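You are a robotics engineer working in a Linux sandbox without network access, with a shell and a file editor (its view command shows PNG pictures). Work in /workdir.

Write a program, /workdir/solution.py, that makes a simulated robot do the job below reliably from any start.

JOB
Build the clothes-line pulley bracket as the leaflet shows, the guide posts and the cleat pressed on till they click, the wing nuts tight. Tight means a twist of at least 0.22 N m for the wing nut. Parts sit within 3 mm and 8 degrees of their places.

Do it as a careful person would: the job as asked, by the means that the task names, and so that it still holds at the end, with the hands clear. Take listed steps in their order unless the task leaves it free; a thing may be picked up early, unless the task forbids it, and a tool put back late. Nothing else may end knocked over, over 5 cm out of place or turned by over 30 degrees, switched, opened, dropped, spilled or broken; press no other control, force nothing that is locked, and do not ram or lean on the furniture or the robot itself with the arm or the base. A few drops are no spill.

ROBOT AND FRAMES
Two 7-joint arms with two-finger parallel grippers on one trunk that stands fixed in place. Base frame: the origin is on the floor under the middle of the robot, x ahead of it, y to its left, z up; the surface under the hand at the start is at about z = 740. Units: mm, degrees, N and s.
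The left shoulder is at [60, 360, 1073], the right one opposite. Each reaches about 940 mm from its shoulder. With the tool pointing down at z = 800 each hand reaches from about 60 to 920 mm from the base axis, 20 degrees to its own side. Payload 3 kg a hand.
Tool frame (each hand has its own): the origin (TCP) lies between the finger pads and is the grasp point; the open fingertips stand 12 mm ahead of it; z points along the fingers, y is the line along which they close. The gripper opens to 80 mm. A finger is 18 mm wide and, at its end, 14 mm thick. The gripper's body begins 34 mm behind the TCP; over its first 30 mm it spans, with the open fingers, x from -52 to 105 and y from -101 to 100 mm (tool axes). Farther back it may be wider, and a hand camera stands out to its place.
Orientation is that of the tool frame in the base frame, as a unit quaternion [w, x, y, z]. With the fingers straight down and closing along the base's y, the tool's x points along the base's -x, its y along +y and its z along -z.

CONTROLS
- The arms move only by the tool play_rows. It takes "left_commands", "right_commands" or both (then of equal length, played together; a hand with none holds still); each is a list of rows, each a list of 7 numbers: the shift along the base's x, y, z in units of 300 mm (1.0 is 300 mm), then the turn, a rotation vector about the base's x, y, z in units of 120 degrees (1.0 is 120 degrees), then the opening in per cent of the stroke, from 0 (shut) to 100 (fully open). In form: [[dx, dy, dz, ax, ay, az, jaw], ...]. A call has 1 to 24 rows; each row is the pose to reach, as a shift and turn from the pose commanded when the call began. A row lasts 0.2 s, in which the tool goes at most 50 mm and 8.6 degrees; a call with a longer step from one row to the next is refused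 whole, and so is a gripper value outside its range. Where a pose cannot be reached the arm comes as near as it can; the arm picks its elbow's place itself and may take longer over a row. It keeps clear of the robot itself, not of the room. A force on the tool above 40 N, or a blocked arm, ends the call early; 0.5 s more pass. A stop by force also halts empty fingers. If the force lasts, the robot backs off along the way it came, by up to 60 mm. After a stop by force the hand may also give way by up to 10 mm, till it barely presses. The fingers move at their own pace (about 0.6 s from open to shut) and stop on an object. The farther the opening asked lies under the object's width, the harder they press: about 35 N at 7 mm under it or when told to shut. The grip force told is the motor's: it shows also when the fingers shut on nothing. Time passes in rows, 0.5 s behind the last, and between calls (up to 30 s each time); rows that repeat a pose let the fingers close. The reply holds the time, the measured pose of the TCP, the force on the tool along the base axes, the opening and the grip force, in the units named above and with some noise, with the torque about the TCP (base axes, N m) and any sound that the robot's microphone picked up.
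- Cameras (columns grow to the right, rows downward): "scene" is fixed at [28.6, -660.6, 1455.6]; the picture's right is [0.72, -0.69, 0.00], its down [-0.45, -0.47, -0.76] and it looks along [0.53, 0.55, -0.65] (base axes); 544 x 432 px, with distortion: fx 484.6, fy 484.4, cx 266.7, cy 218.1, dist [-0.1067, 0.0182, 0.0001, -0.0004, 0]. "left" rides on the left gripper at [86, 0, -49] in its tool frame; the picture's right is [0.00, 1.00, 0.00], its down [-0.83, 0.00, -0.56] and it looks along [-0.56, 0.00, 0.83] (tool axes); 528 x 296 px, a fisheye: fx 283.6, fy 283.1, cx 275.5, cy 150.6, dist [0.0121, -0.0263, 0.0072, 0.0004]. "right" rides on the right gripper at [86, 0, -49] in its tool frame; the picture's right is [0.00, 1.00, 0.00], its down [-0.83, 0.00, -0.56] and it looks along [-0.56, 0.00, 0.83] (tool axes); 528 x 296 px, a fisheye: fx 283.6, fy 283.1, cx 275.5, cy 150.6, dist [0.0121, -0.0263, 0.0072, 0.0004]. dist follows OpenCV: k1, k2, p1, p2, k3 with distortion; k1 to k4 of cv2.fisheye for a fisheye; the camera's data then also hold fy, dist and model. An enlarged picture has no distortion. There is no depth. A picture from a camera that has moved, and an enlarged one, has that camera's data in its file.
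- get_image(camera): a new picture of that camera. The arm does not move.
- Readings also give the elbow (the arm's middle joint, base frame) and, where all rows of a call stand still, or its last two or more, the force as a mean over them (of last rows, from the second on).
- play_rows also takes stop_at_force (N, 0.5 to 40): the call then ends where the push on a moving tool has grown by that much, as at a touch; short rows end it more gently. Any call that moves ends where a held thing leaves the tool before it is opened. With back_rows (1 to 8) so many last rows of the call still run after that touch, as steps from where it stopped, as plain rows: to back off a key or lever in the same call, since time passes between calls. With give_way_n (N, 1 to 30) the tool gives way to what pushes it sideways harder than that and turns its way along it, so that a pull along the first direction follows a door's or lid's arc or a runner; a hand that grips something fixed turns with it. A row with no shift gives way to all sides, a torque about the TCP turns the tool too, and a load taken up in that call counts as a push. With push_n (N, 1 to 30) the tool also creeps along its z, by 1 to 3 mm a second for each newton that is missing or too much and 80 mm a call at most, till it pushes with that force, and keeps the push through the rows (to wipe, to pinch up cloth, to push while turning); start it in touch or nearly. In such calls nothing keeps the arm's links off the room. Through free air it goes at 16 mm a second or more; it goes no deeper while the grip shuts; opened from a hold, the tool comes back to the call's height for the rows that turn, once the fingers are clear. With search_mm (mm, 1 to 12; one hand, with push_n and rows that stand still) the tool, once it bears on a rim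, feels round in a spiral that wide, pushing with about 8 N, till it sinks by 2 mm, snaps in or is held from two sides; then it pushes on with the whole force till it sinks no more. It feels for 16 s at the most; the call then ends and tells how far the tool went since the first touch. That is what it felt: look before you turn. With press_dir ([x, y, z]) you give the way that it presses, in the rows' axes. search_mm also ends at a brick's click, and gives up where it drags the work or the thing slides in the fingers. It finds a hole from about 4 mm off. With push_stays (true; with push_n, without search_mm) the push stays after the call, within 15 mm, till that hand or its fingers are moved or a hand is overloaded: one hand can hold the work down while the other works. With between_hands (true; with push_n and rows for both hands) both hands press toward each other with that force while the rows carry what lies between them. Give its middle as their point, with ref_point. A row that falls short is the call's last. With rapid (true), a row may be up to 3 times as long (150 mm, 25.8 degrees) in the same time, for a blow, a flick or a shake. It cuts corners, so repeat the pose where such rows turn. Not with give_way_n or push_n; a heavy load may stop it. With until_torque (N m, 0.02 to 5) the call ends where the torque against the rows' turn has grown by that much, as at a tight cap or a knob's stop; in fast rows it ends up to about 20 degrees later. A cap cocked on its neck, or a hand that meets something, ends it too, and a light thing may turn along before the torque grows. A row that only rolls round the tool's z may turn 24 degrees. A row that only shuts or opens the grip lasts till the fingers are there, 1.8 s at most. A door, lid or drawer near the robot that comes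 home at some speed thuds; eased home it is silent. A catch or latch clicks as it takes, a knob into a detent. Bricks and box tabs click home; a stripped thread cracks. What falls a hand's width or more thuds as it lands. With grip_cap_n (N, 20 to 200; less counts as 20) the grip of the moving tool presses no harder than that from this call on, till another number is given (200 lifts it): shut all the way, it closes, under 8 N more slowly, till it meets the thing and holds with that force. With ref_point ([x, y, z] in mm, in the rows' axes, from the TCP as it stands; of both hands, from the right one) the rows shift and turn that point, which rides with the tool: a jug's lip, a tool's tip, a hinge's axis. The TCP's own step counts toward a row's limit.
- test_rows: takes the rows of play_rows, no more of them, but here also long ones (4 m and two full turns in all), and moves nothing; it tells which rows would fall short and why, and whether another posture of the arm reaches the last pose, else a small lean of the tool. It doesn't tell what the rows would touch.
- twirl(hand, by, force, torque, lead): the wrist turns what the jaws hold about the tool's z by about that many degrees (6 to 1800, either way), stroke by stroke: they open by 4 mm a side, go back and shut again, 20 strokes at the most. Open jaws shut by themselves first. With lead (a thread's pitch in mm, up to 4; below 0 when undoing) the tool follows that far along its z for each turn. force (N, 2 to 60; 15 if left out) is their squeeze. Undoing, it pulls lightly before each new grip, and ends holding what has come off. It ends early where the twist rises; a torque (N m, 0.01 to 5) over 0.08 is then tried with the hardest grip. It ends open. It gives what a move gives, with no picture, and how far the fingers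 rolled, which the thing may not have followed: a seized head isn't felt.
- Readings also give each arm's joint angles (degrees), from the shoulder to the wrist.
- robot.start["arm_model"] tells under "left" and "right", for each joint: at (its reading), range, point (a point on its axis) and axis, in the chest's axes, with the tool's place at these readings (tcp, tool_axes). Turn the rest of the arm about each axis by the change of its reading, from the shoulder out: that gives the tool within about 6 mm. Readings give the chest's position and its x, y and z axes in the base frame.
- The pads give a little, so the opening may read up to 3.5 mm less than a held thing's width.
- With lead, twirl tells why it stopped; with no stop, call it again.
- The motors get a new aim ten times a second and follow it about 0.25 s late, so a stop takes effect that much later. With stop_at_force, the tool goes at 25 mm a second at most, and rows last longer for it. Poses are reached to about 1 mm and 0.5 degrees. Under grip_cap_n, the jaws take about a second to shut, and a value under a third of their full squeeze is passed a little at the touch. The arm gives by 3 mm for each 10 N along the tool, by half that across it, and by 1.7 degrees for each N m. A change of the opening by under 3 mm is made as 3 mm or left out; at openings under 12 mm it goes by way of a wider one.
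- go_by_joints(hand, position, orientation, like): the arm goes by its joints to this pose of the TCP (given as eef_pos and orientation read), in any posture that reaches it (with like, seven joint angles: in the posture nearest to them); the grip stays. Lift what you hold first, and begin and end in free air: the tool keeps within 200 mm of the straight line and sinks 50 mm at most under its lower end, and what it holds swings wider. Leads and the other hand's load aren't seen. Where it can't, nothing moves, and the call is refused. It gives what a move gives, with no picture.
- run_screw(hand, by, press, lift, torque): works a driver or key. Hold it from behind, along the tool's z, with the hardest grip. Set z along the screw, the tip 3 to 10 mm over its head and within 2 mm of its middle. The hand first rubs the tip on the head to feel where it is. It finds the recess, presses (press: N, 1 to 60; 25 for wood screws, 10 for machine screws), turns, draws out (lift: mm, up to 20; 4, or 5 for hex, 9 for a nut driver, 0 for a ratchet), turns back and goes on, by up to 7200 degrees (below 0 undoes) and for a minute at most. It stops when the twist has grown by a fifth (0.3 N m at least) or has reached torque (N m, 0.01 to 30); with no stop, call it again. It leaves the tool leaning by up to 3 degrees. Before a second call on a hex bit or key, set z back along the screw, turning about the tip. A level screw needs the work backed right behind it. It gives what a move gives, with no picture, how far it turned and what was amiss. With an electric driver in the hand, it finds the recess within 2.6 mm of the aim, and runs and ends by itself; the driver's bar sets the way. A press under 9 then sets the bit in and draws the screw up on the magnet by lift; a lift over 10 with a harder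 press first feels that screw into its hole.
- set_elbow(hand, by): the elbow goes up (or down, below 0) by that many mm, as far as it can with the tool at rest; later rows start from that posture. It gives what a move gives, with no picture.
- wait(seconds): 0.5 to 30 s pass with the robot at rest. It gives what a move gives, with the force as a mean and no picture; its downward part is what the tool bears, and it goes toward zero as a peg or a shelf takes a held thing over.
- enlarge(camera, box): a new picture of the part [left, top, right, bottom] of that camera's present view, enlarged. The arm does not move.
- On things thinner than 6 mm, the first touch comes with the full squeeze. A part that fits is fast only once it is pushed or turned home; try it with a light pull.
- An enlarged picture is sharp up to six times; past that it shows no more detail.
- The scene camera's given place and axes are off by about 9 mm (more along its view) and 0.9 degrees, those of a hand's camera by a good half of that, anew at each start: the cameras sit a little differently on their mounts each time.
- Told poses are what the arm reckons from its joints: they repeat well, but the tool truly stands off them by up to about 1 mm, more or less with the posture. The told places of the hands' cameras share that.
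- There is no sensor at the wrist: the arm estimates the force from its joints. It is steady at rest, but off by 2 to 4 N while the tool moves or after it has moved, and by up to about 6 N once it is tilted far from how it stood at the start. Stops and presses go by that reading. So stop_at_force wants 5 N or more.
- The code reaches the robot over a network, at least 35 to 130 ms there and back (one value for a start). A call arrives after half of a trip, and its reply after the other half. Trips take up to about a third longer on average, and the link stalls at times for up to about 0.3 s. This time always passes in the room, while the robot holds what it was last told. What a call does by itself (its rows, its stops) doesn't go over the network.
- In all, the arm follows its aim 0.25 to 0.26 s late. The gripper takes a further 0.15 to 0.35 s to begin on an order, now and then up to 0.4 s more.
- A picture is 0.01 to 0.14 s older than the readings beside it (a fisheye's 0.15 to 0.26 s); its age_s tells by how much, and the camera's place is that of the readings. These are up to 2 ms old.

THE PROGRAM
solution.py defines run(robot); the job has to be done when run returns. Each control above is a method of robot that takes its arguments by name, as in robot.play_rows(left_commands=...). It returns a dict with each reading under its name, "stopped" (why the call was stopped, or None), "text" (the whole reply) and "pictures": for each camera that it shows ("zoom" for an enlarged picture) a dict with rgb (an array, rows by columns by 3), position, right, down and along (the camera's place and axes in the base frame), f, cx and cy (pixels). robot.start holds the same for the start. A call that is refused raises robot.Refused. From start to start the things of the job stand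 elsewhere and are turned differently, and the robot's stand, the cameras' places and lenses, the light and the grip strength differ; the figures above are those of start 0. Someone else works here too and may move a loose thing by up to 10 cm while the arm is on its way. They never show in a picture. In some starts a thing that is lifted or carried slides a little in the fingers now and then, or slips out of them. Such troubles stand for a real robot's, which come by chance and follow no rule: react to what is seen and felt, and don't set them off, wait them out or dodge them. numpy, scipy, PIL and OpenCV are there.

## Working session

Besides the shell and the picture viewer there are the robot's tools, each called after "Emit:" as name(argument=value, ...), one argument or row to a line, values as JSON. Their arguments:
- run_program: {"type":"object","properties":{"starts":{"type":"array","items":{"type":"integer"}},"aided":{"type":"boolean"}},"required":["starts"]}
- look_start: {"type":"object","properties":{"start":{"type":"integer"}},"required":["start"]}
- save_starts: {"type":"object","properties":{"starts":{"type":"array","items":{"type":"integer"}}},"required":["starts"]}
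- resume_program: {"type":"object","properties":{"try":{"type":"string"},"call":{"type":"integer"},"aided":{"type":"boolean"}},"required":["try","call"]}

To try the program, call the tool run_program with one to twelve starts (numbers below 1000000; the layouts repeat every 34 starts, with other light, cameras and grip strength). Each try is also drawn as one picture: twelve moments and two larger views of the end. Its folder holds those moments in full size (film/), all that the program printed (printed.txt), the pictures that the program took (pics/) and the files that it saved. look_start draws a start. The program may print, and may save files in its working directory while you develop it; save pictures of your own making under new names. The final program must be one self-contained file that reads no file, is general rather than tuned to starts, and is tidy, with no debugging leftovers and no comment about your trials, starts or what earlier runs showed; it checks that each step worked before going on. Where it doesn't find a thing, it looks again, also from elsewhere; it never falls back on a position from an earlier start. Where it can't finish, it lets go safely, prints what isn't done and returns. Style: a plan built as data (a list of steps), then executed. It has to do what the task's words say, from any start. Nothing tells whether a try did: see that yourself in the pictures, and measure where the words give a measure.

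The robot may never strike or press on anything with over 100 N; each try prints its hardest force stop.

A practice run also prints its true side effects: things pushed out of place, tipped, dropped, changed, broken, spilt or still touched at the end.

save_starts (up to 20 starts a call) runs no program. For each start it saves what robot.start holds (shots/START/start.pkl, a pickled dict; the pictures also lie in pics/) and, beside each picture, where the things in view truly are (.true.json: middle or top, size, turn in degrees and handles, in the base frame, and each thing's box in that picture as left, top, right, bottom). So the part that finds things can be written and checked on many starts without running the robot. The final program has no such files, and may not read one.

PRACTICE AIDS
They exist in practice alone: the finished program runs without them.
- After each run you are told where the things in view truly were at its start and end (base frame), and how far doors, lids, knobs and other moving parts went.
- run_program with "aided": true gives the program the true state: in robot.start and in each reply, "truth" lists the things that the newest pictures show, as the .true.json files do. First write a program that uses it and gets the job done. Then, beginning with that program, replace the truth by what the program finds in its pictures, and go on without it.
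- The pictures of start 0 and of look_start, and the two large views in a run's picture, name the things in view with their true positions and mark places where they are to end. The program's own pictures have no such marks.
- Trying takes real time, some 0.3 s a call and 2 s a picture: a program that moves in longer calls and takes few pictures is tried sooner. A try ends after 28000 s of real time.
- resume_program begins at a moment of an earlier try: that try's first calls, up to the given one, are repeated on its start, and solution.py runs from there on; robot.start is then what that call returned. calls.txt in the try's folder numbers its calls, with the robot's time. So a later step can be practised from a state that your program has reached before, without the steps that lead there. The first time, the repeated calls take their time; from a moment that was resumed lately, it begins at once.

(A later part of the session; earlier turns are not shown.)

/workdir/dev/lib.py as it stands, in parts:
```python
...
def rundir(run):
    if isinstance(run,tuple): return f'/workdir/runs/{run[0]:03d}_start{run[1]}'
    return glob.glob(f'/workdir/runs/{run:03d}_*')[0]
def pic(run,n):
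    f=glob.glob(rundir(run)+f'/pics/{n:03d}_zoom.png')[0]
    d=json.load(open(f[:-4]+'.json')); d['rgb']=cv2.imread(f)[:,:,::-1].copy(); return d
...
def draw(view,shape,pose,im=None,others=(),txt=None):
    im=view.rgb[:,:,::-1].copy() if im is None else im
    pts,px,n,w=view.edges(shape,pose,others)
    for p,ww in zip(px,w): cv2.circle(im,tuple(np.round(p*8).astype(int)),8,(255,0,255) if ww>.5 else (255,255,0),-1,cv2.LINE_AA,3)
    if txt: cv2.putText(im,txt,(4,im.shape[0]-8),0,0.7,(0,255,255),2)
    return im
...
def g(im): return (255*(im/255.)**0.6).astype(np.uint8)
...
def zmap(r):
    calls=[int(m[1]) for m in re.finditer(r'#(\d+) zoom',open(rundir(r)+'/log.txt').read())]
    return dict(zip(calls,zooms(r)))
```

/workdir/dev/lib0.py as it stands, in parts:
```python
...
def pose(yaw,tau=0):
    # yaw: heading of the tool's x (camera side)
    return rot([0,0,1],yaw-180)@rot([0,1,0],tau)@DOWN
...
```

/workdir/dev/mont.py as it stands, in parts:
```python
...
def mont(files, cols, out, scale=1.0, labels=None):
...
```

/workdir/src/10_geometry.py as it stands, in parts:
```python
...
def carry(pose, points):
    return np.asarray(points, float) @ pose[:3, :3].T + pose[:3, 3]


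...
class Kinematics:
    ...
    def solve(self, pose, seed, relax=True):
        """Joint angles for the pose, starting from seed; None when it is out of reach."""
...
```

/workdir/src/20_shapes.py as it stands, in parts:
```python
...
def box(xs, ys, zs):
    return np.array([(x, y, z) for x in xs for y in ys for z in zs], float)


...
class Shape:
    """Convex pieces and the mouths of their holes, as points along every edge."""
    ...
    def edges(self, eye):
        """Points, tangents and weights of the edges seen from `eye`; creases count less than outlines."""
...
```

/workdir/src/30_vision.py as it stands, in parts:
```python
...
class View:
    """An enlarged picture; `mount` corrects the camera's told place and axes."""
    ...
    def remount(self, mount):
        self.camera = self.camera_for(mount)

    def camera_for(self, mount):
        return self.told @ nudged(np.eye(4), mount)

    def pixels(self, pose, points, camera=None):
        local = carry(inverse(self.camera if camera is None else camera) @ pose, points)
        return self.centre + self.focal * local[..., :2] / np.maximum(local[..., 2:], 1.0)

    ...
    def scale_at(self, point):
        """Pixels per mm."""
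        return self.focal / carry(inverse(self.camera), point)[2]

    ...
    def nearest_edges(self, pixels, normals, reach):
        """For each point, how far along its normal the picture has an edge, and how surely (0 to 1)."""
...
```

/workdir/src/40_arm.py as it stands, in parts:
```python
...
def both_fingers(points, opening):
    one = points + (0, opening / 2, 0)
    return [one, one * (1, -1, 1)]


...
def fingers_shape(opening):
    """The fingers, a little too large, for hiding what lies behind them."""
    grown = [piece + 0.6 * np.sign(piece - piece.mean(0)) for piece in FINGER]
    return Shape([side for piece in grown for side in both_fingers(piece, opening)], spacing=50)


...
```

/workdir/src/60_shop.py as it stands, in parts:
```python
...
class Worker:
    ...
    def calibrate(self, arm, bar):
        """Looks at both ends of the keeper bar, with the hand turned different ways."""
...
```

```bash
cd /workdir && cat src/60_shop.py src/70_fitting.py dev/exp2.py dev/exp4.py dev/log.py dev/lib.py dev/lg.py dev/mk.sh
```

```text
# ---------------------------------------------------------------- the worker

class Worker:
    def __init__(self, robot):
        self.robot = robot
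        self.arms = [Arm(robot, "left"), Arm(robot, "right")]
        self.world = World()
        self.active = None
        self.surveys = 0

    # -------- getting about

    def rise(self, arm):
        """Straight up to cruising height."""
        if arm.aim[2, 3] < CRUISE - 1 and arm.glide(cruising(arm.aim)):
            raise Trouble("the hand was held back on its way up")

    def way_is_free(self, arm, start, end, heights):
        gaps = [heights.arm_gap(arm, start + share * (end - start), 80) for share in np.linspace(0, 1, 25)]
        return min(gaps) >= min(30, gaps[0] - 3, gaps[-1] - 3)

    def move(self, arm, pose, joints):
        """Up to cruising height and over to the pose, round the leaflet if need be."""
        self.rise(arm)
        if length(place_of(pose) - place_of(arm.aim)) < 30 and np.abs(joints - arm.joints).max() < 15:
            stopped = arm.glide(pose, rest=1)
        else:
            heights, solve = self.world.heights(), arm.kinematics.solve
            first, last = (shift(-120, 0, 90) @ end for end in (arm.aim, pose))
            first, last = (first, solve(first, arm.joints)), (last, solve(last, joints))
            middle = tool_pose((480, 150 * arm.side, CRUISE + 120), 180)
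            middle = middle, arm.kinematics.posture(middle)
            for stops in ([], [first], [last], [first, last], [first, middle, last]):
                stops = [stop for stop in stops if stop[1] is not None] + [(pose, joints)]
                postures = [arm.joints] + [stop[1] for stop in stops]
                if all(self.way_is_free(arm, *pair, heights) for pair in zip(postures, postures[1:])):
                    break
            stopped = any(arm.swing(*stop) for stop in stops)
        if stopped or length(place_of(pose) - place_of(arm.pose)) > 5:
            raise Trouble("the hand did not get through")

    def park(self, arm):
        pose = tool_pose((330, 520 * arm.side, 1080), 180)
        self.move(arm, pose, arm.kinematics.posture(pose))

    def go(self, arm, pose, joints):
        """Moves the arm, with the other one out of its way."""
        if self.active is not arm:
            self.park(self.arms[arm is self.arms[0]])
            self.active = arm
        self.move(arm, pose, joints)

    def go_above(self, reach):
        self.go(reach.arm, cruising(reach.pose), reach.above)

    # -------- looking

    def viewpoint(self, arms, place, headings):
        """A pose at cruising height from which the place is well in view."""
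        heights, options = self.world.heights(), []
        for arm in arms:
            inward = toward(bearing(arm.kinematics.shoulder - place))
            for rank, heading in enumerate(headings):
                for back, lift in ((0, 0), (40, 0), (80, 0), (120, 30), (170, 70)):
                    pose = tool_pose(np.r_[(place + back * inward)[:2], CRUISE + lift], heading)
                    x, y, z = carry(inverse(pose @ arm.camera), place)
                    if abs(x) < 0.6 * z and -0.42 * z < y < 0.3 * z:
                        cost = awkward(arm, pose) + 0.3 * back + 4 * rank + 25 * (arm is not self.active)
                        options.append((cost, arm, pose))
        best = easiest(((cost, reach_for(arm, pose, 80, heights)) for cost, arm, pose in
                        sorted(options, key=lambda option: option[0])), enough=2)
        if best is None:
            raise Trouble("no hand can look there")
        return best[1]

    def look_from_above(self, arms, place, radius, headings=(180, 150, -150, 110, -110, 70, -70)):
        reach = self.viewpoint(arms, place, headings)
        self.go_above(reach)
        return reach.arm.look(place, radius)

    def overview(self):
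        """Pictures of the whole table from high up, each time from other places; by arm."""
        dx, dy = ((0, 0), (-40, 70), (20, -70), (-20, 20))[self.surveys % 4]
        self.surveys += 1
        views = {}
        for arm in sorted(self.arms, key=lambda arm: arm is not self.active):
            middle = 30 + 250 * arm.side + dy
            views[arm] = []
            for x, tilt, far in ((560, 28, 510), (650, 5, 800)):
                pose = tool_pose((x + dx, middle, 1110), 180, tilt)
                self.go(arm, pose, arm.kinematics.posture(pose))
                views[arm] += [arm.look((far, middle + across, TABLE), 240) for across in (-165, 165)]
        return views

    def read_overview(self, views, parts=True):
        world, views = self.world, [view for some in views.values() for view in some]
        world.leaflet = find_leaflet(views)
        bracket = find_bracket(views, world.leaflet)
        if world.bracket is None or apart(bracket, world.bracket) > 12:
            world.bracket = bracket
        world.loose = []
        if not any(step.name == "bar" for step in world.fitted):
            bar = find_bar(views, world.leaflet, world.bracket)
            if bar is not None:
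                world.loose.append(Part("bar", bar))
                world.rest = raised(bar, -14) if bar[2, 3] > TABLE + 7 else world.rest
        if parts:
            world.read_table(views)
            world.loose += find_parts(views, world.things(), world.could_hold_part)
            world.read_table(views)

    def calibrate(self, arm, bar):
        """Looks at both ends of the keeper bar, with the hand turned different ways."""
        own = toward(bearing(bar.pose[:3, 0])) * np.sign(bar.pose[1, 0]) * arm.side
        views = []
        for along, heading in ((-85, 180), (-60, -110), (85, -110), (85, 180), (85, 80)):
            headings = [arm.side * (heading + change) for change in (0, 20, -20, 40, -40, 70, -70)]
            views.append(self.look_from_above([arm], bar.middle + along * own, 85, headings))
        arm.mount, bar.pose = calibrate(views, bar.pose)

    def get_ready(self):
        """Surveys the table and learns how each hand's camera really sits."""
        views = self.overview()
        self.read_overview(views, parts=False)
        bars = [part for part in self.world.loose if part.name == "bar"]
        if not bars:
            raise Trouble("the keeper bar was not seen")
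        for arm in sorted(self.arms, key=lambda arm: arm is not self.active):
            self.calibrate(arm, bars[0])
            for view in views[arm]:
                view.remount(arm.mount)
        self.read_overview(views)

    def measure(self, arm, part, reach):
        """Looks at the part from where the hand is; False if it is not there."""
        size = np.ptp(SHAPES[part.name].corners, axis=0).max() / 2
        view = arm.look(part.middle, size + reach + 14)
        others = self.world.around(part.middle, 70, without=part)
        score, _, pose = identify([part.name], view, part.middle, reach, others)
        if score < 0.6:
            return False
        if part.name == "post":
            pose, _ = open_end_down(arm.look(middle_of("post", pose), 24), pose)
        part.pose, part.merit = pose, score
        return True

    def locate(self, name, near, part=None):
        """A loose part of that name, freshly measured from close by."""
        world = self.world
        for surveyed in range(4):
            if surveyed:
                self.read_overview(self.overview())
            candidates = [other for other in world.loose if other.name == name]
            candidates.sort(key=lambda other: (other is not part, other.merit < 0.68,
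                                               turns_left(name, other.pose) * 300 + length(other.middle - near)))
            for candidate in candidates:
                self.go_above(self.viewpoint(self.arms, candidate.middle, (180, 150, -150, 110, -110)))
                if self.measure(self.active, candidate, 14):
                    return candidate
                world.loose.remove(candidate)
        raise Trouble(f"no {name} was found")

    # -------- gripping and setting down

    def lower(self, arm, pose, slow=24.0, force=7.0):
        """Straight down to the pose, feeling its way at the end; True if it met something."""
        if arm.aim[2, 3] > pose[2, 3] + slow + 1 and arm.glide(raised(pose, slow), rest=1):
            return True
        arm.settle(moved_to(pose, np.r_[pose[:2, 3], arm.aim[2, 3]]))
        return bool(arm.glide(pose, step=2.5, stop_at_force=force))

    def pick(self, part, reach, grip):
        """Takes the part, after a last look from straight above the grip; gives the grip as made."""
        arm = reach.arm
        self.go_above(reach)
        before = part.pose
        if not self.measure(arm, part, 8) or part.pose[:3, 2] @ before[:3, 2] < 0.9:
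            raise Trouble(f"the {part.name} is not where it was")
        grip = min(grips_on(part.name, part.pose, [grip.tilt]),
                   key=lambda other: abs(wrapped(other.heading - grip.heading)))
        arm.set_jaw(grip.opening)
        if self.lower(arm, grip.pose) and arm.pose[2, 3] > grip.pose[2, 3] + 2:
            raise Trouble(f"the fingers met something over the {part.name}")
        arm.set_jaw(0)
        if not self.holds(arm, grip):
            arm.set_jaw(grip.opening)
            raise Trouble(f"the fingers did not get the {part.name}")
        self.world.loose.remove(part)
        self.rise(arm)
        return grip

    @staticmethod
    def holds(arm, grip):
        return grip.width - 4.5 < arm.width < grip.width + 2.5

    def put(self, part, reach, grip):
        arm = reach.arm
        self.go_above(reach)
        if not self.holds(arm, grip):
            raise Trouble(f"the {part.name} slipped out")
        self.lower(arm, raised(reach.pose, -0.3), force=6)
        part.pose = settled(part.name, arm.pose @ grip.held)
        self.world.loose.append(part)
        arm.set_jaw(grip.opening)
        self.rise(arm)

    def reaches_for_fitting(self, step, arm, heights):
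        """The easiest way for the arm to fit the step's part, or None."""
        grips = grips_on(step.name, self.world.bracket @ step.seat, [0])
        grips = [grip for grip in grips if heights.hand_gap(grip.pose, grip.opening) >= 0]
        return easiest_grip([arm], grips, heights)

    def place_for(self, part, arm, grip, tilt, fitters, heights):
        """Where the arm can set the part down at that tilt, so that the next grip will be easy."""
        world, name = self.world, part.name
        low, _ = setting_down(name, grip, tilt)
        standing = turns_left(name, low @ grip.held) == 0
        size = np.ptp(SHAPES[name].corners, axis=0).max() / 2
        places = world.grid.places[::12, ::12].reshape(-1, 2)
        cells = world.grid.index(places)
        roomy = world.bare[cells] & (heights.room[cells] > size + 32)
        options = []
        for place, room in zip(places[roomy], heights.room[cells][roomy]):
            beyond = min(length(place - other.kinematics.shoulder[:2]) for other in fitters) - 700
            cost = (0.03 * length(place - part.middle[:2]) + 0.02 * length(place - world.bracket[:2, 3])
                    + 0.3 * max(0.0, size + 70 - room) + min(max(0.0, beyond), 90.0))
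            for heading in range(0, 360, 30):
                pose = shift(*place) @ turn(z=heading) @ low
                options.append((cost + awkward(arm, pose), pose))

        def checked(pose):
            reach = reach_for(arm, pose, grip.opening, heights)
            if reach and not standing:
                next_grips = self.turning_grips(name, settled(name, pose @ grip.held))
                return reach if easiest_grip(self.arms, next_grips, heights, 1) else None
            return reach

        options.sort(key=lambda option: option[0])
        return easiest(((cost, checked(pose)) for cost, pose in options[:2500]), enough=6)

    @staticmethod
    def turning_grips(name, pose):
        tilts = (-20, -27, -14) if turns_left(name, pose) == 1 else (55, 45)
        return [grip for grip in grips_on(name, pose, tilts) if tilt_for_turning(name, grip) is not None]

    def rehandle(self, part, fitters):
        """Turns the part toward upright, or else brings it to a place where it is easier to take."""
        heights = self.world.heights(without=part)
        turning = self.turning_grips(part.name, part.pose) if turns_left(part.name, part.pose) else []
        carrying = grips_on(part.name, part.pose, (0, -10, 15, -20, 30, 45, 54))
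        for grips in (turning, carrying):
            plans = []
            for arm in self.arms:
                taking = easiest_grip([arm], grips, heights)
                if taking:
                    grip = taking[2]
                    tilt = tilt_for_turning(part.name, grip) if grips is turning else grip.tilt
                    leaving = self.place_for(part, arm, grip, tilt, fitters, heights)
                    if leaving:
                        cost = sum(option[0] + option[1].strain for option in (taking, leaving))
                        plans.append((cost + 10 * (arm is not self.active), taking[1], grip, leaving[1]))
            if plans:
                _, taking, grip, leaving = min(plans, key=lambda plan: plan[0])
                return self.put(part, leaving, self.pick(part, taking, grip))
        raise Trouble(f"no hand can take the {part.name}")

    def fetch(self, step):
        """Gets a part upright into a hand that can fit it; gives the part, the grip and the way to fit it."""
        world, part = self.world, None
        heights = world.heights()
        ways = {arm: self.reaches_for_fitting(step, arm, heights) for arm in self.arms}
        fitters = [arm for arm in self.arms if ways[arm]]
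        if not fitters:
            raise Trouble(f"no hand reaches the {step.name}'s place")
        for _ in range(6):
            part = self.locate(step.name, place_of(world.bracket @ step.seat), part)
            if turns_left(part.name, part.pose) == 0:
                heights, grips = world.heights(without=part), grips_on(part.name, part.pose, [0])
                options = [(option[0] + option[1].strain + ways[arm][1].strain + 10 * (arm is not self.active), option)
                           for arm in fitters for option in [easiest_grip([arm], grips, heights)] if option]
                if options:
                    _, reach, grip = min(options, key=lambda option: option[0])[1]
                    return part, self.pick(part, reach, grip), ways[reach.arm][1]
            self.rehandle(part, fitters)
        raise Trouble(f"the {step.name} could not be made ready")

    # -------- fitting

    def measure_bracket(self, arm, x, held=()):
        world = self.world
        place = carry(world.bracket, (x, 0, 35))
        view = arm.look(place, 75)
        shape = assembly(tuple(world.fitted))
        guess = best_matches(shape, view, [world.bracket], 12, held, count=1)[0]
        fits = [refine(shape, view, pose, (3, 3, 0, 0, 0, 1.5), held) for pose in (world.bracket, guess)]
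        pose = max(fits, key=lambda fit: support(shape, view, fit, held))
        if support(shape, view, pose, held) < 0.5:
            raise Trouble("the bracket is not where it was")
        world.bracket = pose
        return view


@dataclass(frozen=True)
class Step:
    name: str
    x: float            # along the bracket
    z: float            # of the part's foot when it is home
    entry: float        # of the top of what it goes onto
    finish: str
    yaw: float = 0.0

    @property
    def seat(self):
        return shift(self.x, 0, self.z) @ turn(z=self.yaw)


@lru_cache(maxsize=2)
def assembly(steps):
    """The bracket with these steps done; nuts are left out, as their wings may stand any way."""
    fitted = [carry(step.seat, piece) for step in steps if step.name != "nut" for piece in SHAPES[step.name].pieces]
    return Shape(SHAPES["bracket"].pieces + fitted, spacing=1.5)


PLAN = [
    *[Step("post", x, DECK, PEG_TOP, "press") for x in PEGS],
    *[Step("bush", x, DECK, STUD_TOP, "lay") for x in STUDS],
    *[Step("pulley", x, DECK + 2.7, STUD_TOP, "lay") for x in STUDS],
    Step("bar", 0, DECK + 22, STUD_TOP, "lay"),
    *[Step("nut", x, DECK + 30, STUD_TOP, "tighten") for x in STUDS],
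    Step("cleat", TONGUE, DECK, TONGUE_TOP, "press", 90),
]

def trial_fit(W,step,part,grip,way):
    arm=way.arm; world=W.world
    W.go_above(way)
    held=[(SHAPES[step.name],arm.pose@grip.held)]
    b0=world.bracket
    v=W.measure_bracket(arm,step.x,held); note('bracket',pz(b0),pz(world.bracket),support(assembly(tuple(world.fitted)),v,world.bracket,held))
    def goal(): return world.bracket@inverse(b0)@way.pose
    def inhand():
        p=arm.pose@grip.held; v=arm.look(middle_of(step.name,p),45)
        x=fit_outline(SHAPES[step.name],[v],lambda x:arm.pose@nudged(grip.held,np.array([x[0],x[1],x[2],0,x[3],0])),[2,1,.5,2])
        note('inhand',x.round(2),support(SHAPES[step.name],v,arm.pose@nudged(grip.held,np.array([x[0],x[1],x[2],0,x[3],0]))))
    inhand()
    arm.glide(raised(goal(),step.entry-step.z+22),rest=1)
    held=[(SHAPES[step.name],arm.pose@grip.held)]; b1=world.bracket
    v=W.measure_bracket(arm,step.x,held); note('bracket',pz(world.bracket),support(assembly(tuple(world.fitted)),v,world.bracket,held))
    world.bracket=b1
    g=goal(); note('goal',pz(g))
    s=W.lower(arm,raised(g,-2),slow=step.entry-step.z+6,force=7)
    note('above goal',arm.pose[2,3]-g[2,3])
    arm.call('wait',seconds=0.5)
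    if step.finish=='press':
        for n in (15,28):
            arm.play([arm.aim]*8,push_n=n); note('above goal',arm.pose[2,3]-g[2,3])
    inhand()
    arm.set_jaw(grip.opening); W.rise(arm); world.fitted.append(step)
    v=W.measure_bracket(arm,step.x); note('bracket',pz(world.bracket))
def run(robot):
    robot=Logged(robot); W=Worker(robot)
    W.get_ready(); note('mounts',[a.mount.round(2) for a in W.arms]); note('bracket',pz(W.world.bracket))
    for p in W.world.loose: note(p.name,round(p.merit,2),pz(p.pose))
    for step in PLAN[:2]+PLAN[3:5]+PLAN[7:9]:
        note('STEP',step)
        try:
            part,grip,way=W.fetch(step); trial_fit(W,step,part,grip,way)
        except Trouble as e:
            note('TROUBLE',e); print('TROUBLE',step.name,e); a=W.active; a.set_jaw(60); W.rise(a)
    print('done',robot.t)

def run(robot):
    robot=Logged(robot); W=Worker(robot); world=W.world
    views=W.overview(); W.read_overview(views,parts=False)
    bar=world.loose[0]; bar.pose=raised(bar.pose,754-bar.pose[2,3]); note('BAR',bar.pose.tolist()); note('BRK',world.bracket.tolist())
    for arm in W.arms[::-1]:
        own = toward(bearing(bar.pose[:3, 0])) * np.sign(bar.pose[1, 0]) * arm.side
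        def tag(t): note('TAG',arm.hand,t,robot.n,arm.width,arm.pose.tolist())
        for along, heading in ((-85, 180), (-60, -110), (85, -110), (85, 180), (85, 80)):
            headings = [arm.side * (heading + change) for change in (0, 20, -20, 40, -40, 70, -70)]
            W.look_from_above([arm], bar.middle + along * own, 85, headings); tag('bar')
        for o in (80,40,14):
            arm.set_jaw(o); arm.look(carry(arm.pose,(0,0,3)),o/2+25); tag('fing')
        arm.set_jaw(80)
        x=40*np.sign(world.bracket[1,0])*arm.side
        for h in (180,110,-110):
            W.look_from_above([arm],carry(world.bracket,(x,0,35)),75,[h,h+20,h-20,180]); tag('brk')
            arm.glide(raised(arm.aim,-60),rest=1); arm.look(carry(world.bracket,(x,0,35)),60); tag('low')

import time as _time
class Logged:
    """dev proxy: logs every call"""
    def __init__(self,robot,n=0): self._r=robot; self.start=robot.start; self.Refused=robot.Refused; self.n=n; self.t=0
    def __getattr__(self,name):
        if name.startswith('_'): raise AttributeError(name)
        f=getattr(self._r,name)
        def g(**k):
            self.n+=1
            try: r=f(**k)
            except self.Refused as e:
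                note(f'   #{self.n} {name} REFUSED {e}'); raise
            self.t=r.get('time',self.t)
            h=k.get('hand') or k.get('camera') or ('left' if 'left_commands' in k else 'right')
            if name!='enlarge':
                o={a:b for a,b in k.items() if not a.endswith('commands') and a not in('hand','like','orientation','position')}
                rows=k.get(h+'_commands')
                snd=[l for l in r['text'].split('\n') if not l.startswith(('left_','right_','time','chest','truth','stopped','left joints','right joints'))]
                note(f"   #{self.n} {r['time']:.1f} {h[0]} {name[:4]}{len(rows) if rows else ''} {o or ''} p={r[h+'_eef_pos']} F={r[h+'_force']} M={r[h+'_moment'][2]} w={r[h+'_gripper_width']} g={r[h+'_grip_force']} {r['stopped'] or ''} {' '.join(snd)[:300]}")
            else: note(f'   #{self.n} zoom {h}')
            return r
        return g
def note(*a):
    with open('log.txt','a') as f: print(*a,file=f)
def pz(p): return '(%.1f,%.1f,%.1f|yaw%.1f lean%.1f to%.0f)'%(*place_of(p),bearing(p[:3,0]),lean_of(p),bearing(p[:3,2]))
import glob,json,sys,time,pickle,os
exec(''.join(open(f).read() for f in sorted(glob.glob('/workdir/src/*.py'))))
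from mont import mont
np.set_printoptions(suppress=True,linewidth=200,precision=2)
def rundir(run):
    if isinstance(run,tuple): return f'/workdir/runs/{run[0]:03d}_start{run[1]}'
    return glob.glob(f'/workdir/runs/{run:03d}_*')[0]
def pic(run,n):
    f=glob.glob(rundir(run)+f'/pics/{n:03d}_zoom.png')[0]
    d=json.load(open(f[:-4]+'.json')); d['rgb']=cv2.imread(f)[:,:,::-1].copy(); return d
def zooms(run): return sorted(int(os.path.basename(f).split('_')[0]) for f in glob.glob(rundir(run)+'/pics/*_zoom.png'))
def draw(view,shape,pose,im=None,others=(),txt=None):
    im=view.rgb[:,:,::-1].copy() if im is None else im
    pts,px,n,w=view.edges(shape,pose,others)
    for p,ww in zip(px,w): cv2.circle(im,tuple(np.round(p*8).astype(int)),8,(255,0,255) if ww>.5 else (255,255,0),-1,cv2.LINE_AA,3)
    if txt: cv2.putText(im,txt,(4,im.shape[0]-8),0,0.7,(0,255,255),2)
    return im
CAM=shift(86,0,-49); CAM[:3,:3]=Rotation.from_matrix(np.array([[0,1,0],[-.83,0,-.56],[-.56,0,.83]]).T).as_matrix()
def VW(r,n,mount=np.zeros(6),opening=80):
    p=pic(r,n); return View(p,np.array(mount,float),(fingers_shape(opening),camera_pose(p)@inverse(CAM)))
def g(im): return (255*(im/255.)**0.6).astype(np.uint8)
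import re
def zmap(r):
    calls=[int(m[1]) for m in re.finditer(r'#(\d+) zoom',open(rundir(r)+'/log.txt').read())]
    return dict(zip(calls,zooms(r)))
import sys,re,glob
f=glob.glob(f'/workdir/runs/{int(sys.argv[1]):03d}_start{sys.argv[2]}/log.txt')[0]
a,b=(int(sys.argv[3]),int(sys.argv[4])) if len(sys.argv)>3 else (0,-1)
n=0
for l in open(f):
    m=re.match(r'   #(\d+)',l)
    if m: n=int(m[1])
    if (not m and (b<0 or a<=n<=b)) or (m and a<=n<=b):
        l=re.sub(r"Step\(name='(\w+)', x=([-\d.]+).*",r'\1 \2',l)
        l=re.sub(r'(left|right) joints allow.*?\]','',l); l=re.sub(r'; the commanded pose now lies.*?got','',l).replace('the force on the tool changed by as much as was asked','FORCE')
        print(l.strip().replace(', ',',').replace("'",'').replace('stop_at_force','saf')[:330])
#!/bin/bash
# builds solution.py from src and an optional experiment file
cd /workdir; cat src/*.py $@ > solution.py; python3 -m py_compile solution.py
```

```bash
cd /workdir && cat dev/c1.py dev/pf.py dev/mont.py; grep -E 'TAG' runs/011_start0/log.txt | cut -c1-60; ls runs/011_start0; cat > dev/r11.py <<'E'
import sys; sys.path.insert(0,'/workdir/dev')
from lib import *
import ast
def load(s):
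    r=(11,s); zm=zmap(r); out={'left':{}, 'right':{}}
    for l in open(rundir(r)+'/log.txt'):
        if l.startswith('BAR'): bar=np.array(ast.literal_eval(l[4:]))
        if l.startswith('BRK'): brk=np.array(ast.literal_eval(l[4:]))
        if l.startswith('TAG'):
            _,h,t,n,w,p=l.split(' ',5); tool=np.array(ast.literal_eval(p))
            v=View(pic(r,zm[int(n)]),np.zeros(6),(fingers_shape(round(float(w))),tool)); v.tool=tool; v.width=float(w)
            out[h].setdefault(t,[]).append(v)
    return bar,brk,out
if __name__=='__main__':
    ims=[]
    for s in (0,3):
        bar,brk,o=load(s)
        for v in o['right']['fing']: ims.append(g(v.rgb[:,:,::-1])); print(v.width,v.rgb.shape,v.focal)
    cv2.imwrite('/workdir/a.png',mont(ims,3,640))
E
python3 dev/r11.py
```

```text
from lib import *
import ast
def truth_run(r):
    l=open(rundir(r)+'/printed.txt').readline()
    return ast.literal_eval(l)
if __name__=='__main__':
  CAL={}
  for s in [0,2,3,9,11,12,14,15]:
    r=(8,s); z=zooms(r); T=truth_run(r)
    b=[t for t in T if t['name']=='keeper bar'][0]
    for hand,ids in (('L',z[4:8]+[z[0],z[2]]),('R',z[12:16]+[z[8],z[10]])):
        V=[View(pic(r,n),np.zeros(6)) for n in ids]
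        p0=shift(b['centre'][0],b['centre'][1],754)@turn(z=b['yaw'])
        t=time.time()
        x=fit_outline(SHAPES['bar'],V,lambda v:nudged(p0,[*v[6:9],0,0,v[9]]),[5,5,5,.7,.7,.7,10,10,0.5,3],reaches=(7,7,5,4,2.5,1.5,.8,.5,.4,.4),mount_of=lambda v:v[:6])
        p=nudged(p0,[*x[6:9],0,0,x[9]])
        for v in V: v.remount(x[:6])
        res=[]
        for v in V:
            q=refine(SHAPES['bar'],v,p,[3,3,0,0,0,2]); res.append('%.1f,%.1f,%.1f'%(*(place_of(q)-place_of(p))[:2],turn_between(p,q)[2]))
        print(s,hand,x,[round(support(SHAPES['bar'],v,p),2) for v in V],res)
        CAL[s,hand]=x[:6]
  pickle.dump(CAL,open('cal8.pkl','wb'))
from lib import *
from scipy.spatial import cKDTree
def pfit(build,p0,sig,views,pose,leeway,reaches=(2,1.5,1,.8,.5,.4,.3,.3),nuis=0.4,others=()):
    """build(dict)->Shape ; joint fit of dims, pose and small per-view shifts"""
    names=list(sig); p=dict(p0); free=np.flatnonzero(leeway); nv=len(views)
    ch=np.zeros(len(free)); nu=np.zeros((nv,3))
    def P(ch,k,nu):
        c=np.zeros(6); c[free]=ch; c[:3]+=nu[k]; return nudged(pose,c)
    for reach in reaches:
        sh=build(p); alts=[build({**p,n:p[n]+.02}) for n in names]; trees=[cKDTree(a.points) for a in alts]
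        J=[];R=[];W=[]
        for k,v in enumerate(views):
            pts,px,nr,w=v.edges(sh,P(ch,k,nu),others)
            if len(pts)<8: continue
            sc=v.scale_at(carry(P(ch,k,nu),pts.mean(0)))
            off,sure=v.nearest_edges(px,nr,max(2,reach*sc))
            f=lambda pose,pts:((v.pixels(pose,pts)-px)*nr).sum(1)/sc
            cols=[np.clip(f(P(ch,k,nu),a.points[t.query(pts)[1]])/.02,-3,3) for a,t in zip(alts,trees)]
            cols+=[f(P(ch+1e-3*e,k,nu),pts)/1e-3 for e in np.eye(len(free))]
            N=np.zeros((len(pts),nv*3))
            for j in range(3):
                d=np.zeros((nv,3)); d[k,j]=1e-3; N[:,k*3+j]=f(P(ch,k,nu+d),pts)/1e-3
            J.append(np.c_[np.array(cols).T,N]); R.append(off/sc); W.append(w*sure)
        J,R,W=np.vstack(J),np.concatenate(R),np.concatenate(W)
        cur=np.r_[[p[n]-p0[n] for n in names],ch,nu.ravel()]; S=np.r_[[sig[n] for n in names],np.array(leeway,float)[free],np.tile([nuis,nuis,nuis],nv)]
        d=np.zeros(len(cur))
        for width in (1,.5,.3,.3):
            t=W/(1+((R-J@d)/(width*reach))**2)/.5**2
            d=np.linalg.solve(J.T@(J*t[:,None])+np.diag(S**-2.),J.T@(t*R)-cur/S**2)
        for n,x in zip(names,d): p[n]+=x
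        ch=ch+d[len(names):len(names)+len(free)]; nu=nu+d[len(names)+len(free):].reshape(nv,3)
    return p,[P(ch,k,nu) for k in range(nv)],P(ch,0,nu*0),nu
def cal0():
    out={}
    r=(8,0); z=zooms(r)
    from c1 import truth_run
    b=[t for t in truth_run(r) if t['name']=='keeper bar'][0]
    p0=shift(b['centre'][0],b['centre'][1],754)@turn(z=b['yaw'])
    for h,ps in (('L',[pic(r,n) for n in z[4:8]]+[pic(7,n) for n in (125,129,134)]),('R',[pic(r,n) for n in z[12:16]])):
        V=[View(q,np.zeros(6)) for q in ps]
        x=fit_outline(SHAPES['bar'],V,lambda v:nudged(p0,[*v[6:8],0,0,0,v[8]]),[5,5,5,.7,.7,.7,10,10,.3 if h=='R' else 3],reaches=(7,7,5,4,2.5,1.5,.8,.5,.4,.4),mount_of=lambda v:v[:6])
        out[h]=x[:6]
    return out
def g(im): return (255*(im/255.)**0.6).astype(np.uint8)
import sys, cv2, numpy as np
def mont(files, cols, out, scale=1.0, labels=None):
    ims=[cv2.imread(f) if isinstance(f,str) else f for f in files]
    h=max(i.shape[0] for i in ims); w=max(i.shape[1] for i in ims)
    rows=(len(ims)+cols-1)//cols
    M=np.zeros((rows*h,cols*w,3),np.uint8)
    for k,i in enumerate(ims):
        r,c=divmod(k,cols)
        M[r*h:r*h+i.shape[0],c*w:c*w+i.shape[1]]=i
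        if labels: cv2.putText(M,str(labels[k]),(c*w+4,r*h+16),cv2.FONT_HERSHEY_SIMPLEX,0.55,(0,255,255),2)
    if scale!=1: M=cv2.resize(M,None,fx=scale,fy=scale,interpolation=cv2.INTER_CUBIC if scale>1 else cv2.INTER_AREA)
    cv2.imwrite(out,M)
if __name__=='__main__':
    mont(sys.argv[4:],int(sys.argv[1]),sys.argv[3],float(sys.argv[2]),[f.split('/')[-1][:-4] for f in sys.argv[4:]])
TAG right bar 16 80.1 [[-0.9999840001279993, 0.0039999680002
TAG right bar 18 80.1 [[-0.34120345237488253, 0.939989342547
TAG right bar 20 80.1 [[-0.3385826456614154, 0.9409352338084
TAG right bar 22 80.1 [[-0.9999960000080003, -0.001999996000
TAG right bar 24 80.1 [[0.17327030631689874, -0.984873116138
TAG right fing 26 80.1 [[0.17327030631689874, -0.98487311613
TAG right fing 28 39.9 [[0.17327030631689874, -0.98487311613
TAG right fing 30 14.1 [[0.17327030631689874, -0.98487311613
TAG right brk 33 79.8 [[-0.9999980000040002, -1.999996000008
TAG right low 35 79.8 [[-0.9999980000019999, 0.0, -0.0019999
TAG right brk 38 79.8 [[-0.6420565991876108, 0.7666566309950
TAG right low 40 79.8 [[-0.6440912370320185, 0.7649465292475
TAG right brk 43 79.8 [[-0.33858330724350366, -0.94093629313
TAG right low 45 79.8 [[-0.33858330724350366, -0.94093629313
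TAG left bar 49 80.1 [[-0.9999960000080003, 0.00199999600000
TAG left bar 51 80.1 [[-0.3411994297380034, -0.9399885227774
TAG left bar 53 80.1 [[-0.3411994297380034, -0.9399885227774
TAG left bar 55 80.1 [[-0.9999980000040002, -1.9999960000080
TAG left bar 57 80.1 [[0.17327147934673393, 0.98487410080933
TAG left fing 59 80.1 [[0.17327147934673393, 0.9848741008093
TAG left fing 61 39.9 [[0.17327147934673393, 0.9848741008093
TAG left fing 63 14.1 [[0.17327147934673393, 0.9848741008093
TAG left brk 66 80.1 [[-0.9999980000100004, -3.9999800001000
TAG left low 68 80.1 [[-0.9999960000439999, 0.00199397806624
TAG left brk 71 80.1 [[-0.34381966782282153, 0.9390315679238
TAG left low 73 80.1 [[-0.3453589786171475, 0.93846652514140
TAG left brk 76 80.1 [[-0.34120345237488253, -0.939989342547
TAG left low 78 80.1 [[-0.3412047932592044, -0.9399882827886
calls.txt
film
film.png
log.txt
pics
printed.txt
solution.py
80.1 (528, 528, 3) 364.3
39.9 (528, 528, 3) 527.9
14.1 (528, 528, 3) 742.3
80.0 (528, 528, 3) 365.7
40.0 (528, 528, 3) 527.9
14.0 (528, 528, 3) 741.4Traceback (most recent call last):
  File "/workdir/dev/r11.py", line 19, in <module>
    cv2.imwrite('/workdir/a.png',mont(ims,3,640))
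                                 ~~~~^^^^^^^^^^^
  File "/workdir/dev/mont.py", line 12, in mont
    cv2.imwrite(out,M)
    ~~~~~~~~~~~^^^^^^^
cv2.error: OpenCV(4.12.0) :-1: error: (-5:Bad argument) in function 'imwrite'
> Overload resolution failed:
>  - Expected 'filename' to be a str or path-like object
>  - Expected 'filename' to be a str or path-like object
```

```bash
cd /workdir && sed -i "s#cv2.imwrite('/workdir/a.png',mont(ims,3,640))#mont(ims,3,'/workdir/a.png')#" dev/r11.py && python3 dev/r11.py >/dev/null
```

```text
(no output)
```

View /workdir/a.png

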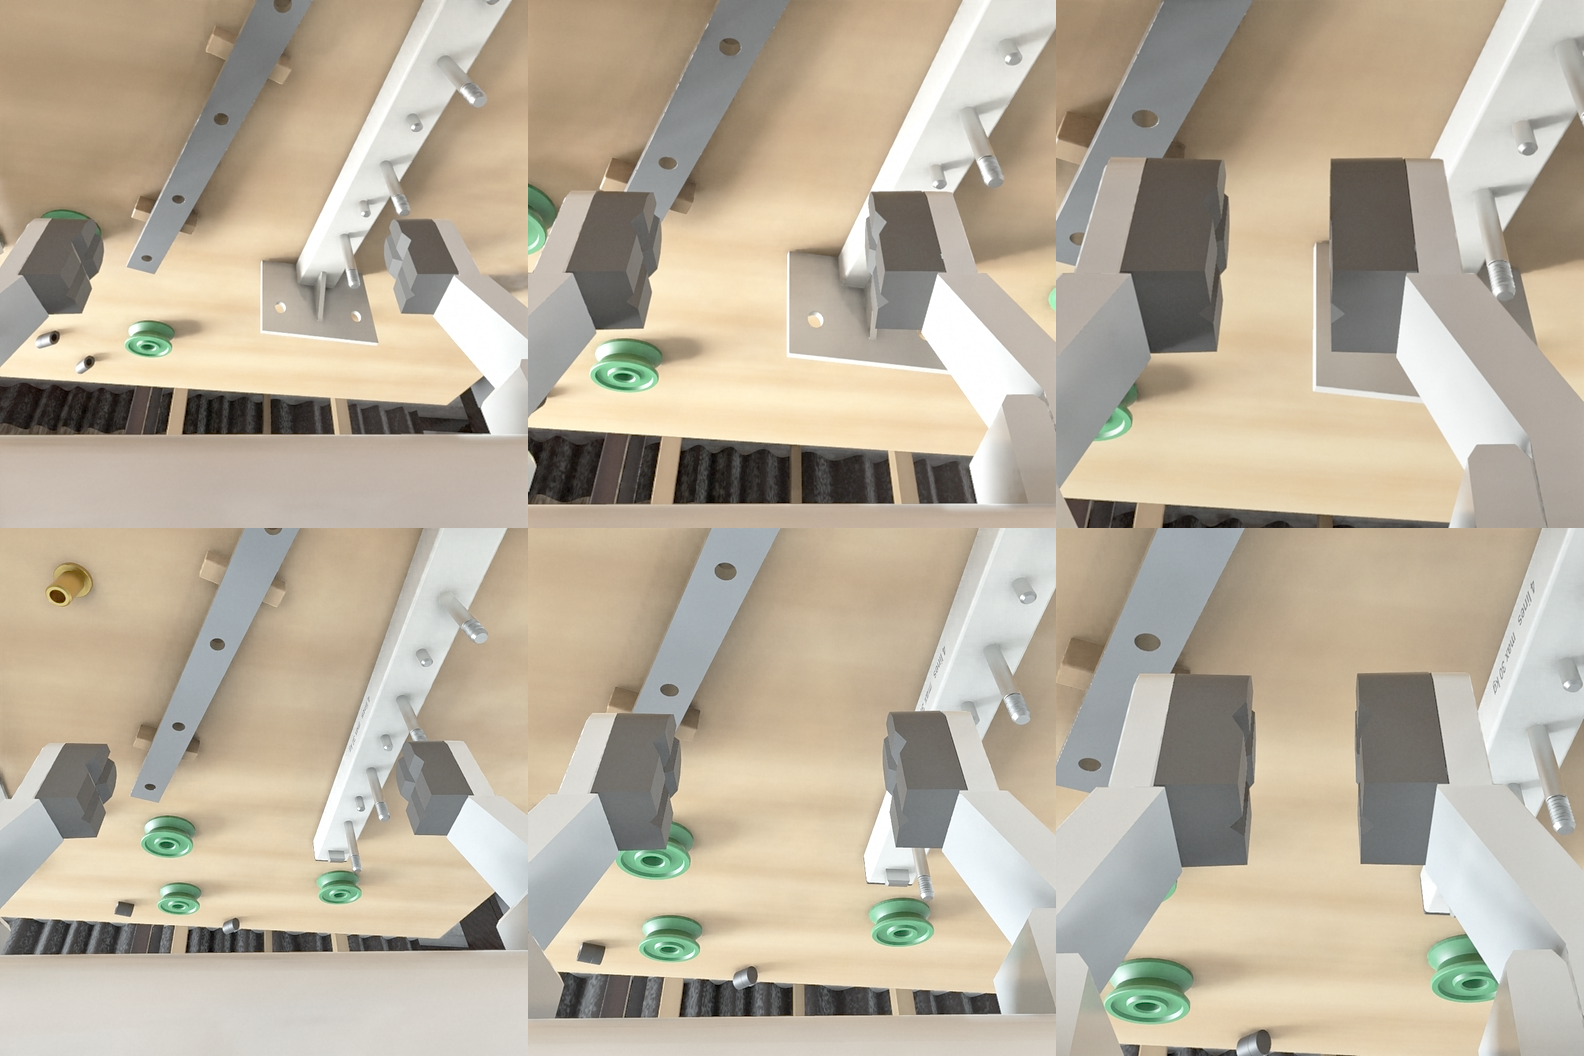

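```bash
cd /workdir && cat > dev/ba.py <<'E'
from r11 import *
from scipy.spatial import cKDTree
def bundle(items,P0,S,reaches,verbose=False):
    """items: dict(view, shape(P)->Shape (cached by dims), dims=[names], pose(P), mount(P), deps=[names]); P dict of scalars"""
    names=list(S); idx={n:i for i,n in enumerate(names)}; P=dict(P0['cur']); prior=P0['prior']
    sig=np.array([S[n] for n in names])
    for reach in reaches:
        J=[];R=[];W=[]; cache={}
        def shape(it,P):
            k=(it['shape'],tuple(round(P[n],5) for n in it['dims']))
            if k not in cache: sh=it['shape'](P); cache[k]=sh,cKDTree(sh.points)
            return cache[k]
        for it in items:
            v=it['view']; v.remount(it['mount'](P)); sh,_=shape(it,P); pose=it['pose'](P)
            pts,px,nr,w=v.edges(sh,pose,it.get('others',()))
            if len(pts)<8: continue
            sc=v.scale_at(carry(pose,pts.mean(0)))
            off,sure=v.nearest_edges(px,nr,max(2,reach*sc))
            f=lambda Q,pts:((v.pixels(it['pose'](Q),pts,v.camera_for(it['mount'](Q)))-px)*nr).sum(1)/sc
            j=np.zeros((len(pts),len(names)))
            for n in it['deps']:
                if n in idx: j[:,idx[n]]=f({**P,n:P[n]+1e-3},pts)/1e-3
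            for n in it['dims']:
                if n in idx:
                    a,t=shape(it,{**P,n:P[n]+.02}); j[:,idx[n]]+=np.clip(f(P,a.points[t.query(pts)[1]])/.02,-3,3)
            J.append(j); R.append(off/sc); W.append(w*sure*it.get('w',1))
        J,R,W=np.vstack(J),np.concatenate(R),np.concatenate(W)
        cur=np.array([P[n]-prior[n] for n in names]); d=np.zeros(len(cur))
        for width in (1,.5,.3,.3):
            t=W/(1+((R-J@d)/(width*reach))**2)/.3**2
            N=J.T@(J*t[:,None])+np.diag(sig**-2.)
            d=np.linalg.solve(N,J.T@(t*R)-cur/sig**2)
        for n,x in zip(names,d): P[n]+=x
    return P
def vec(P,k,n=6): return np.array([P.get(f'{k}{i}',0) for i in range(n)])
def add(P,S,k,sig,val=None):
    for i,s in enumerate(sig):
        P[f'{k}{i}']=0 if val is None else val[i]
        if s: S[f'{k}{i}']=s
    return [f'{k}{i}' for i in range(len(sig))]
PAD0=dict(px=9,py0=0,py1=10.5,pz0=-6,pz1=12,pr=3)
def pad_piece(P):
    x,r=P['px'],P['pr']; o=[(-x,P['pz0']),(x,P['pz0'])]+[(s*(x-r+r*math.cos(a)),P['pz1']-r+r*math.sin(a)) for s in(1,-1) for a in np.radians([0,22.5,45,67.5,90])]
    return np.array([(a,y,b) for a,b in o for y in (P['py0'],P['py1'])])
def pads(width):
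    return lambda P:Shape(both_fingers(pad_piece(P),width),spacing=0.5)
ARMP=np.vstack([box((-8,8),(8,18),(-6,)),box((-12,12),(12,38),(-36,))])
if __name__=='__main__':
    ims=[];CAL={}
    for s in (0,2,3,12,15):
        bar,brk,o=load(s)
        for h in o:
            m,b=calibrate(o[h]['bar'],bar); CAL[s,h]=m,b
            print(s,h,m)
            for v in o[h]['fing'][::2] if s in (0,3) else []:
                v.remount(m); v.fingers=(Shape(both_fingers(ARMP,v.width),spacing=50),v.tool)
                ims.append(draw(v,pads(v.width)(PAD0),v.tool,g(v.rgb[:,:,::-1]))[130:390])
    pickle.dump(CAL,open('/workdir/dev/cal11.pkl','wb'))
    mont(ims,2,'/workdir/a.png',1.3)
E
cd dev && python3 ba.py
```

```text
0 left [ 5.37  5.04 -2.02 -0.39 -0.2   0.35]
0 right [ 7.35  3.14 -3.26  0.41 -0.08  0.13]
2 left [-4.61  0.75  7.88  0.51 -0.15  0.31]
2 right [  0.46  -2.43 -10.71  -0.39  -0.42  -0.36]
3 left [ 3.11  1.4   1.19 -0.58  0.09 -0.57]
3 right [ 3.85  4.03 -3.41  0.25  0.    0.52]
12 left [-0.68  7.09  7.49  0.2   0.45  0.22]
12 right [ 0.77  3.88 -8.84  0.06 -0.37  0.72]
15 left [-2.89  3.51 -0.76  0.26  0.17 -0.  ]
15 right [ 2.97  0.22  5.28  0.15  0.   -0.11]
```

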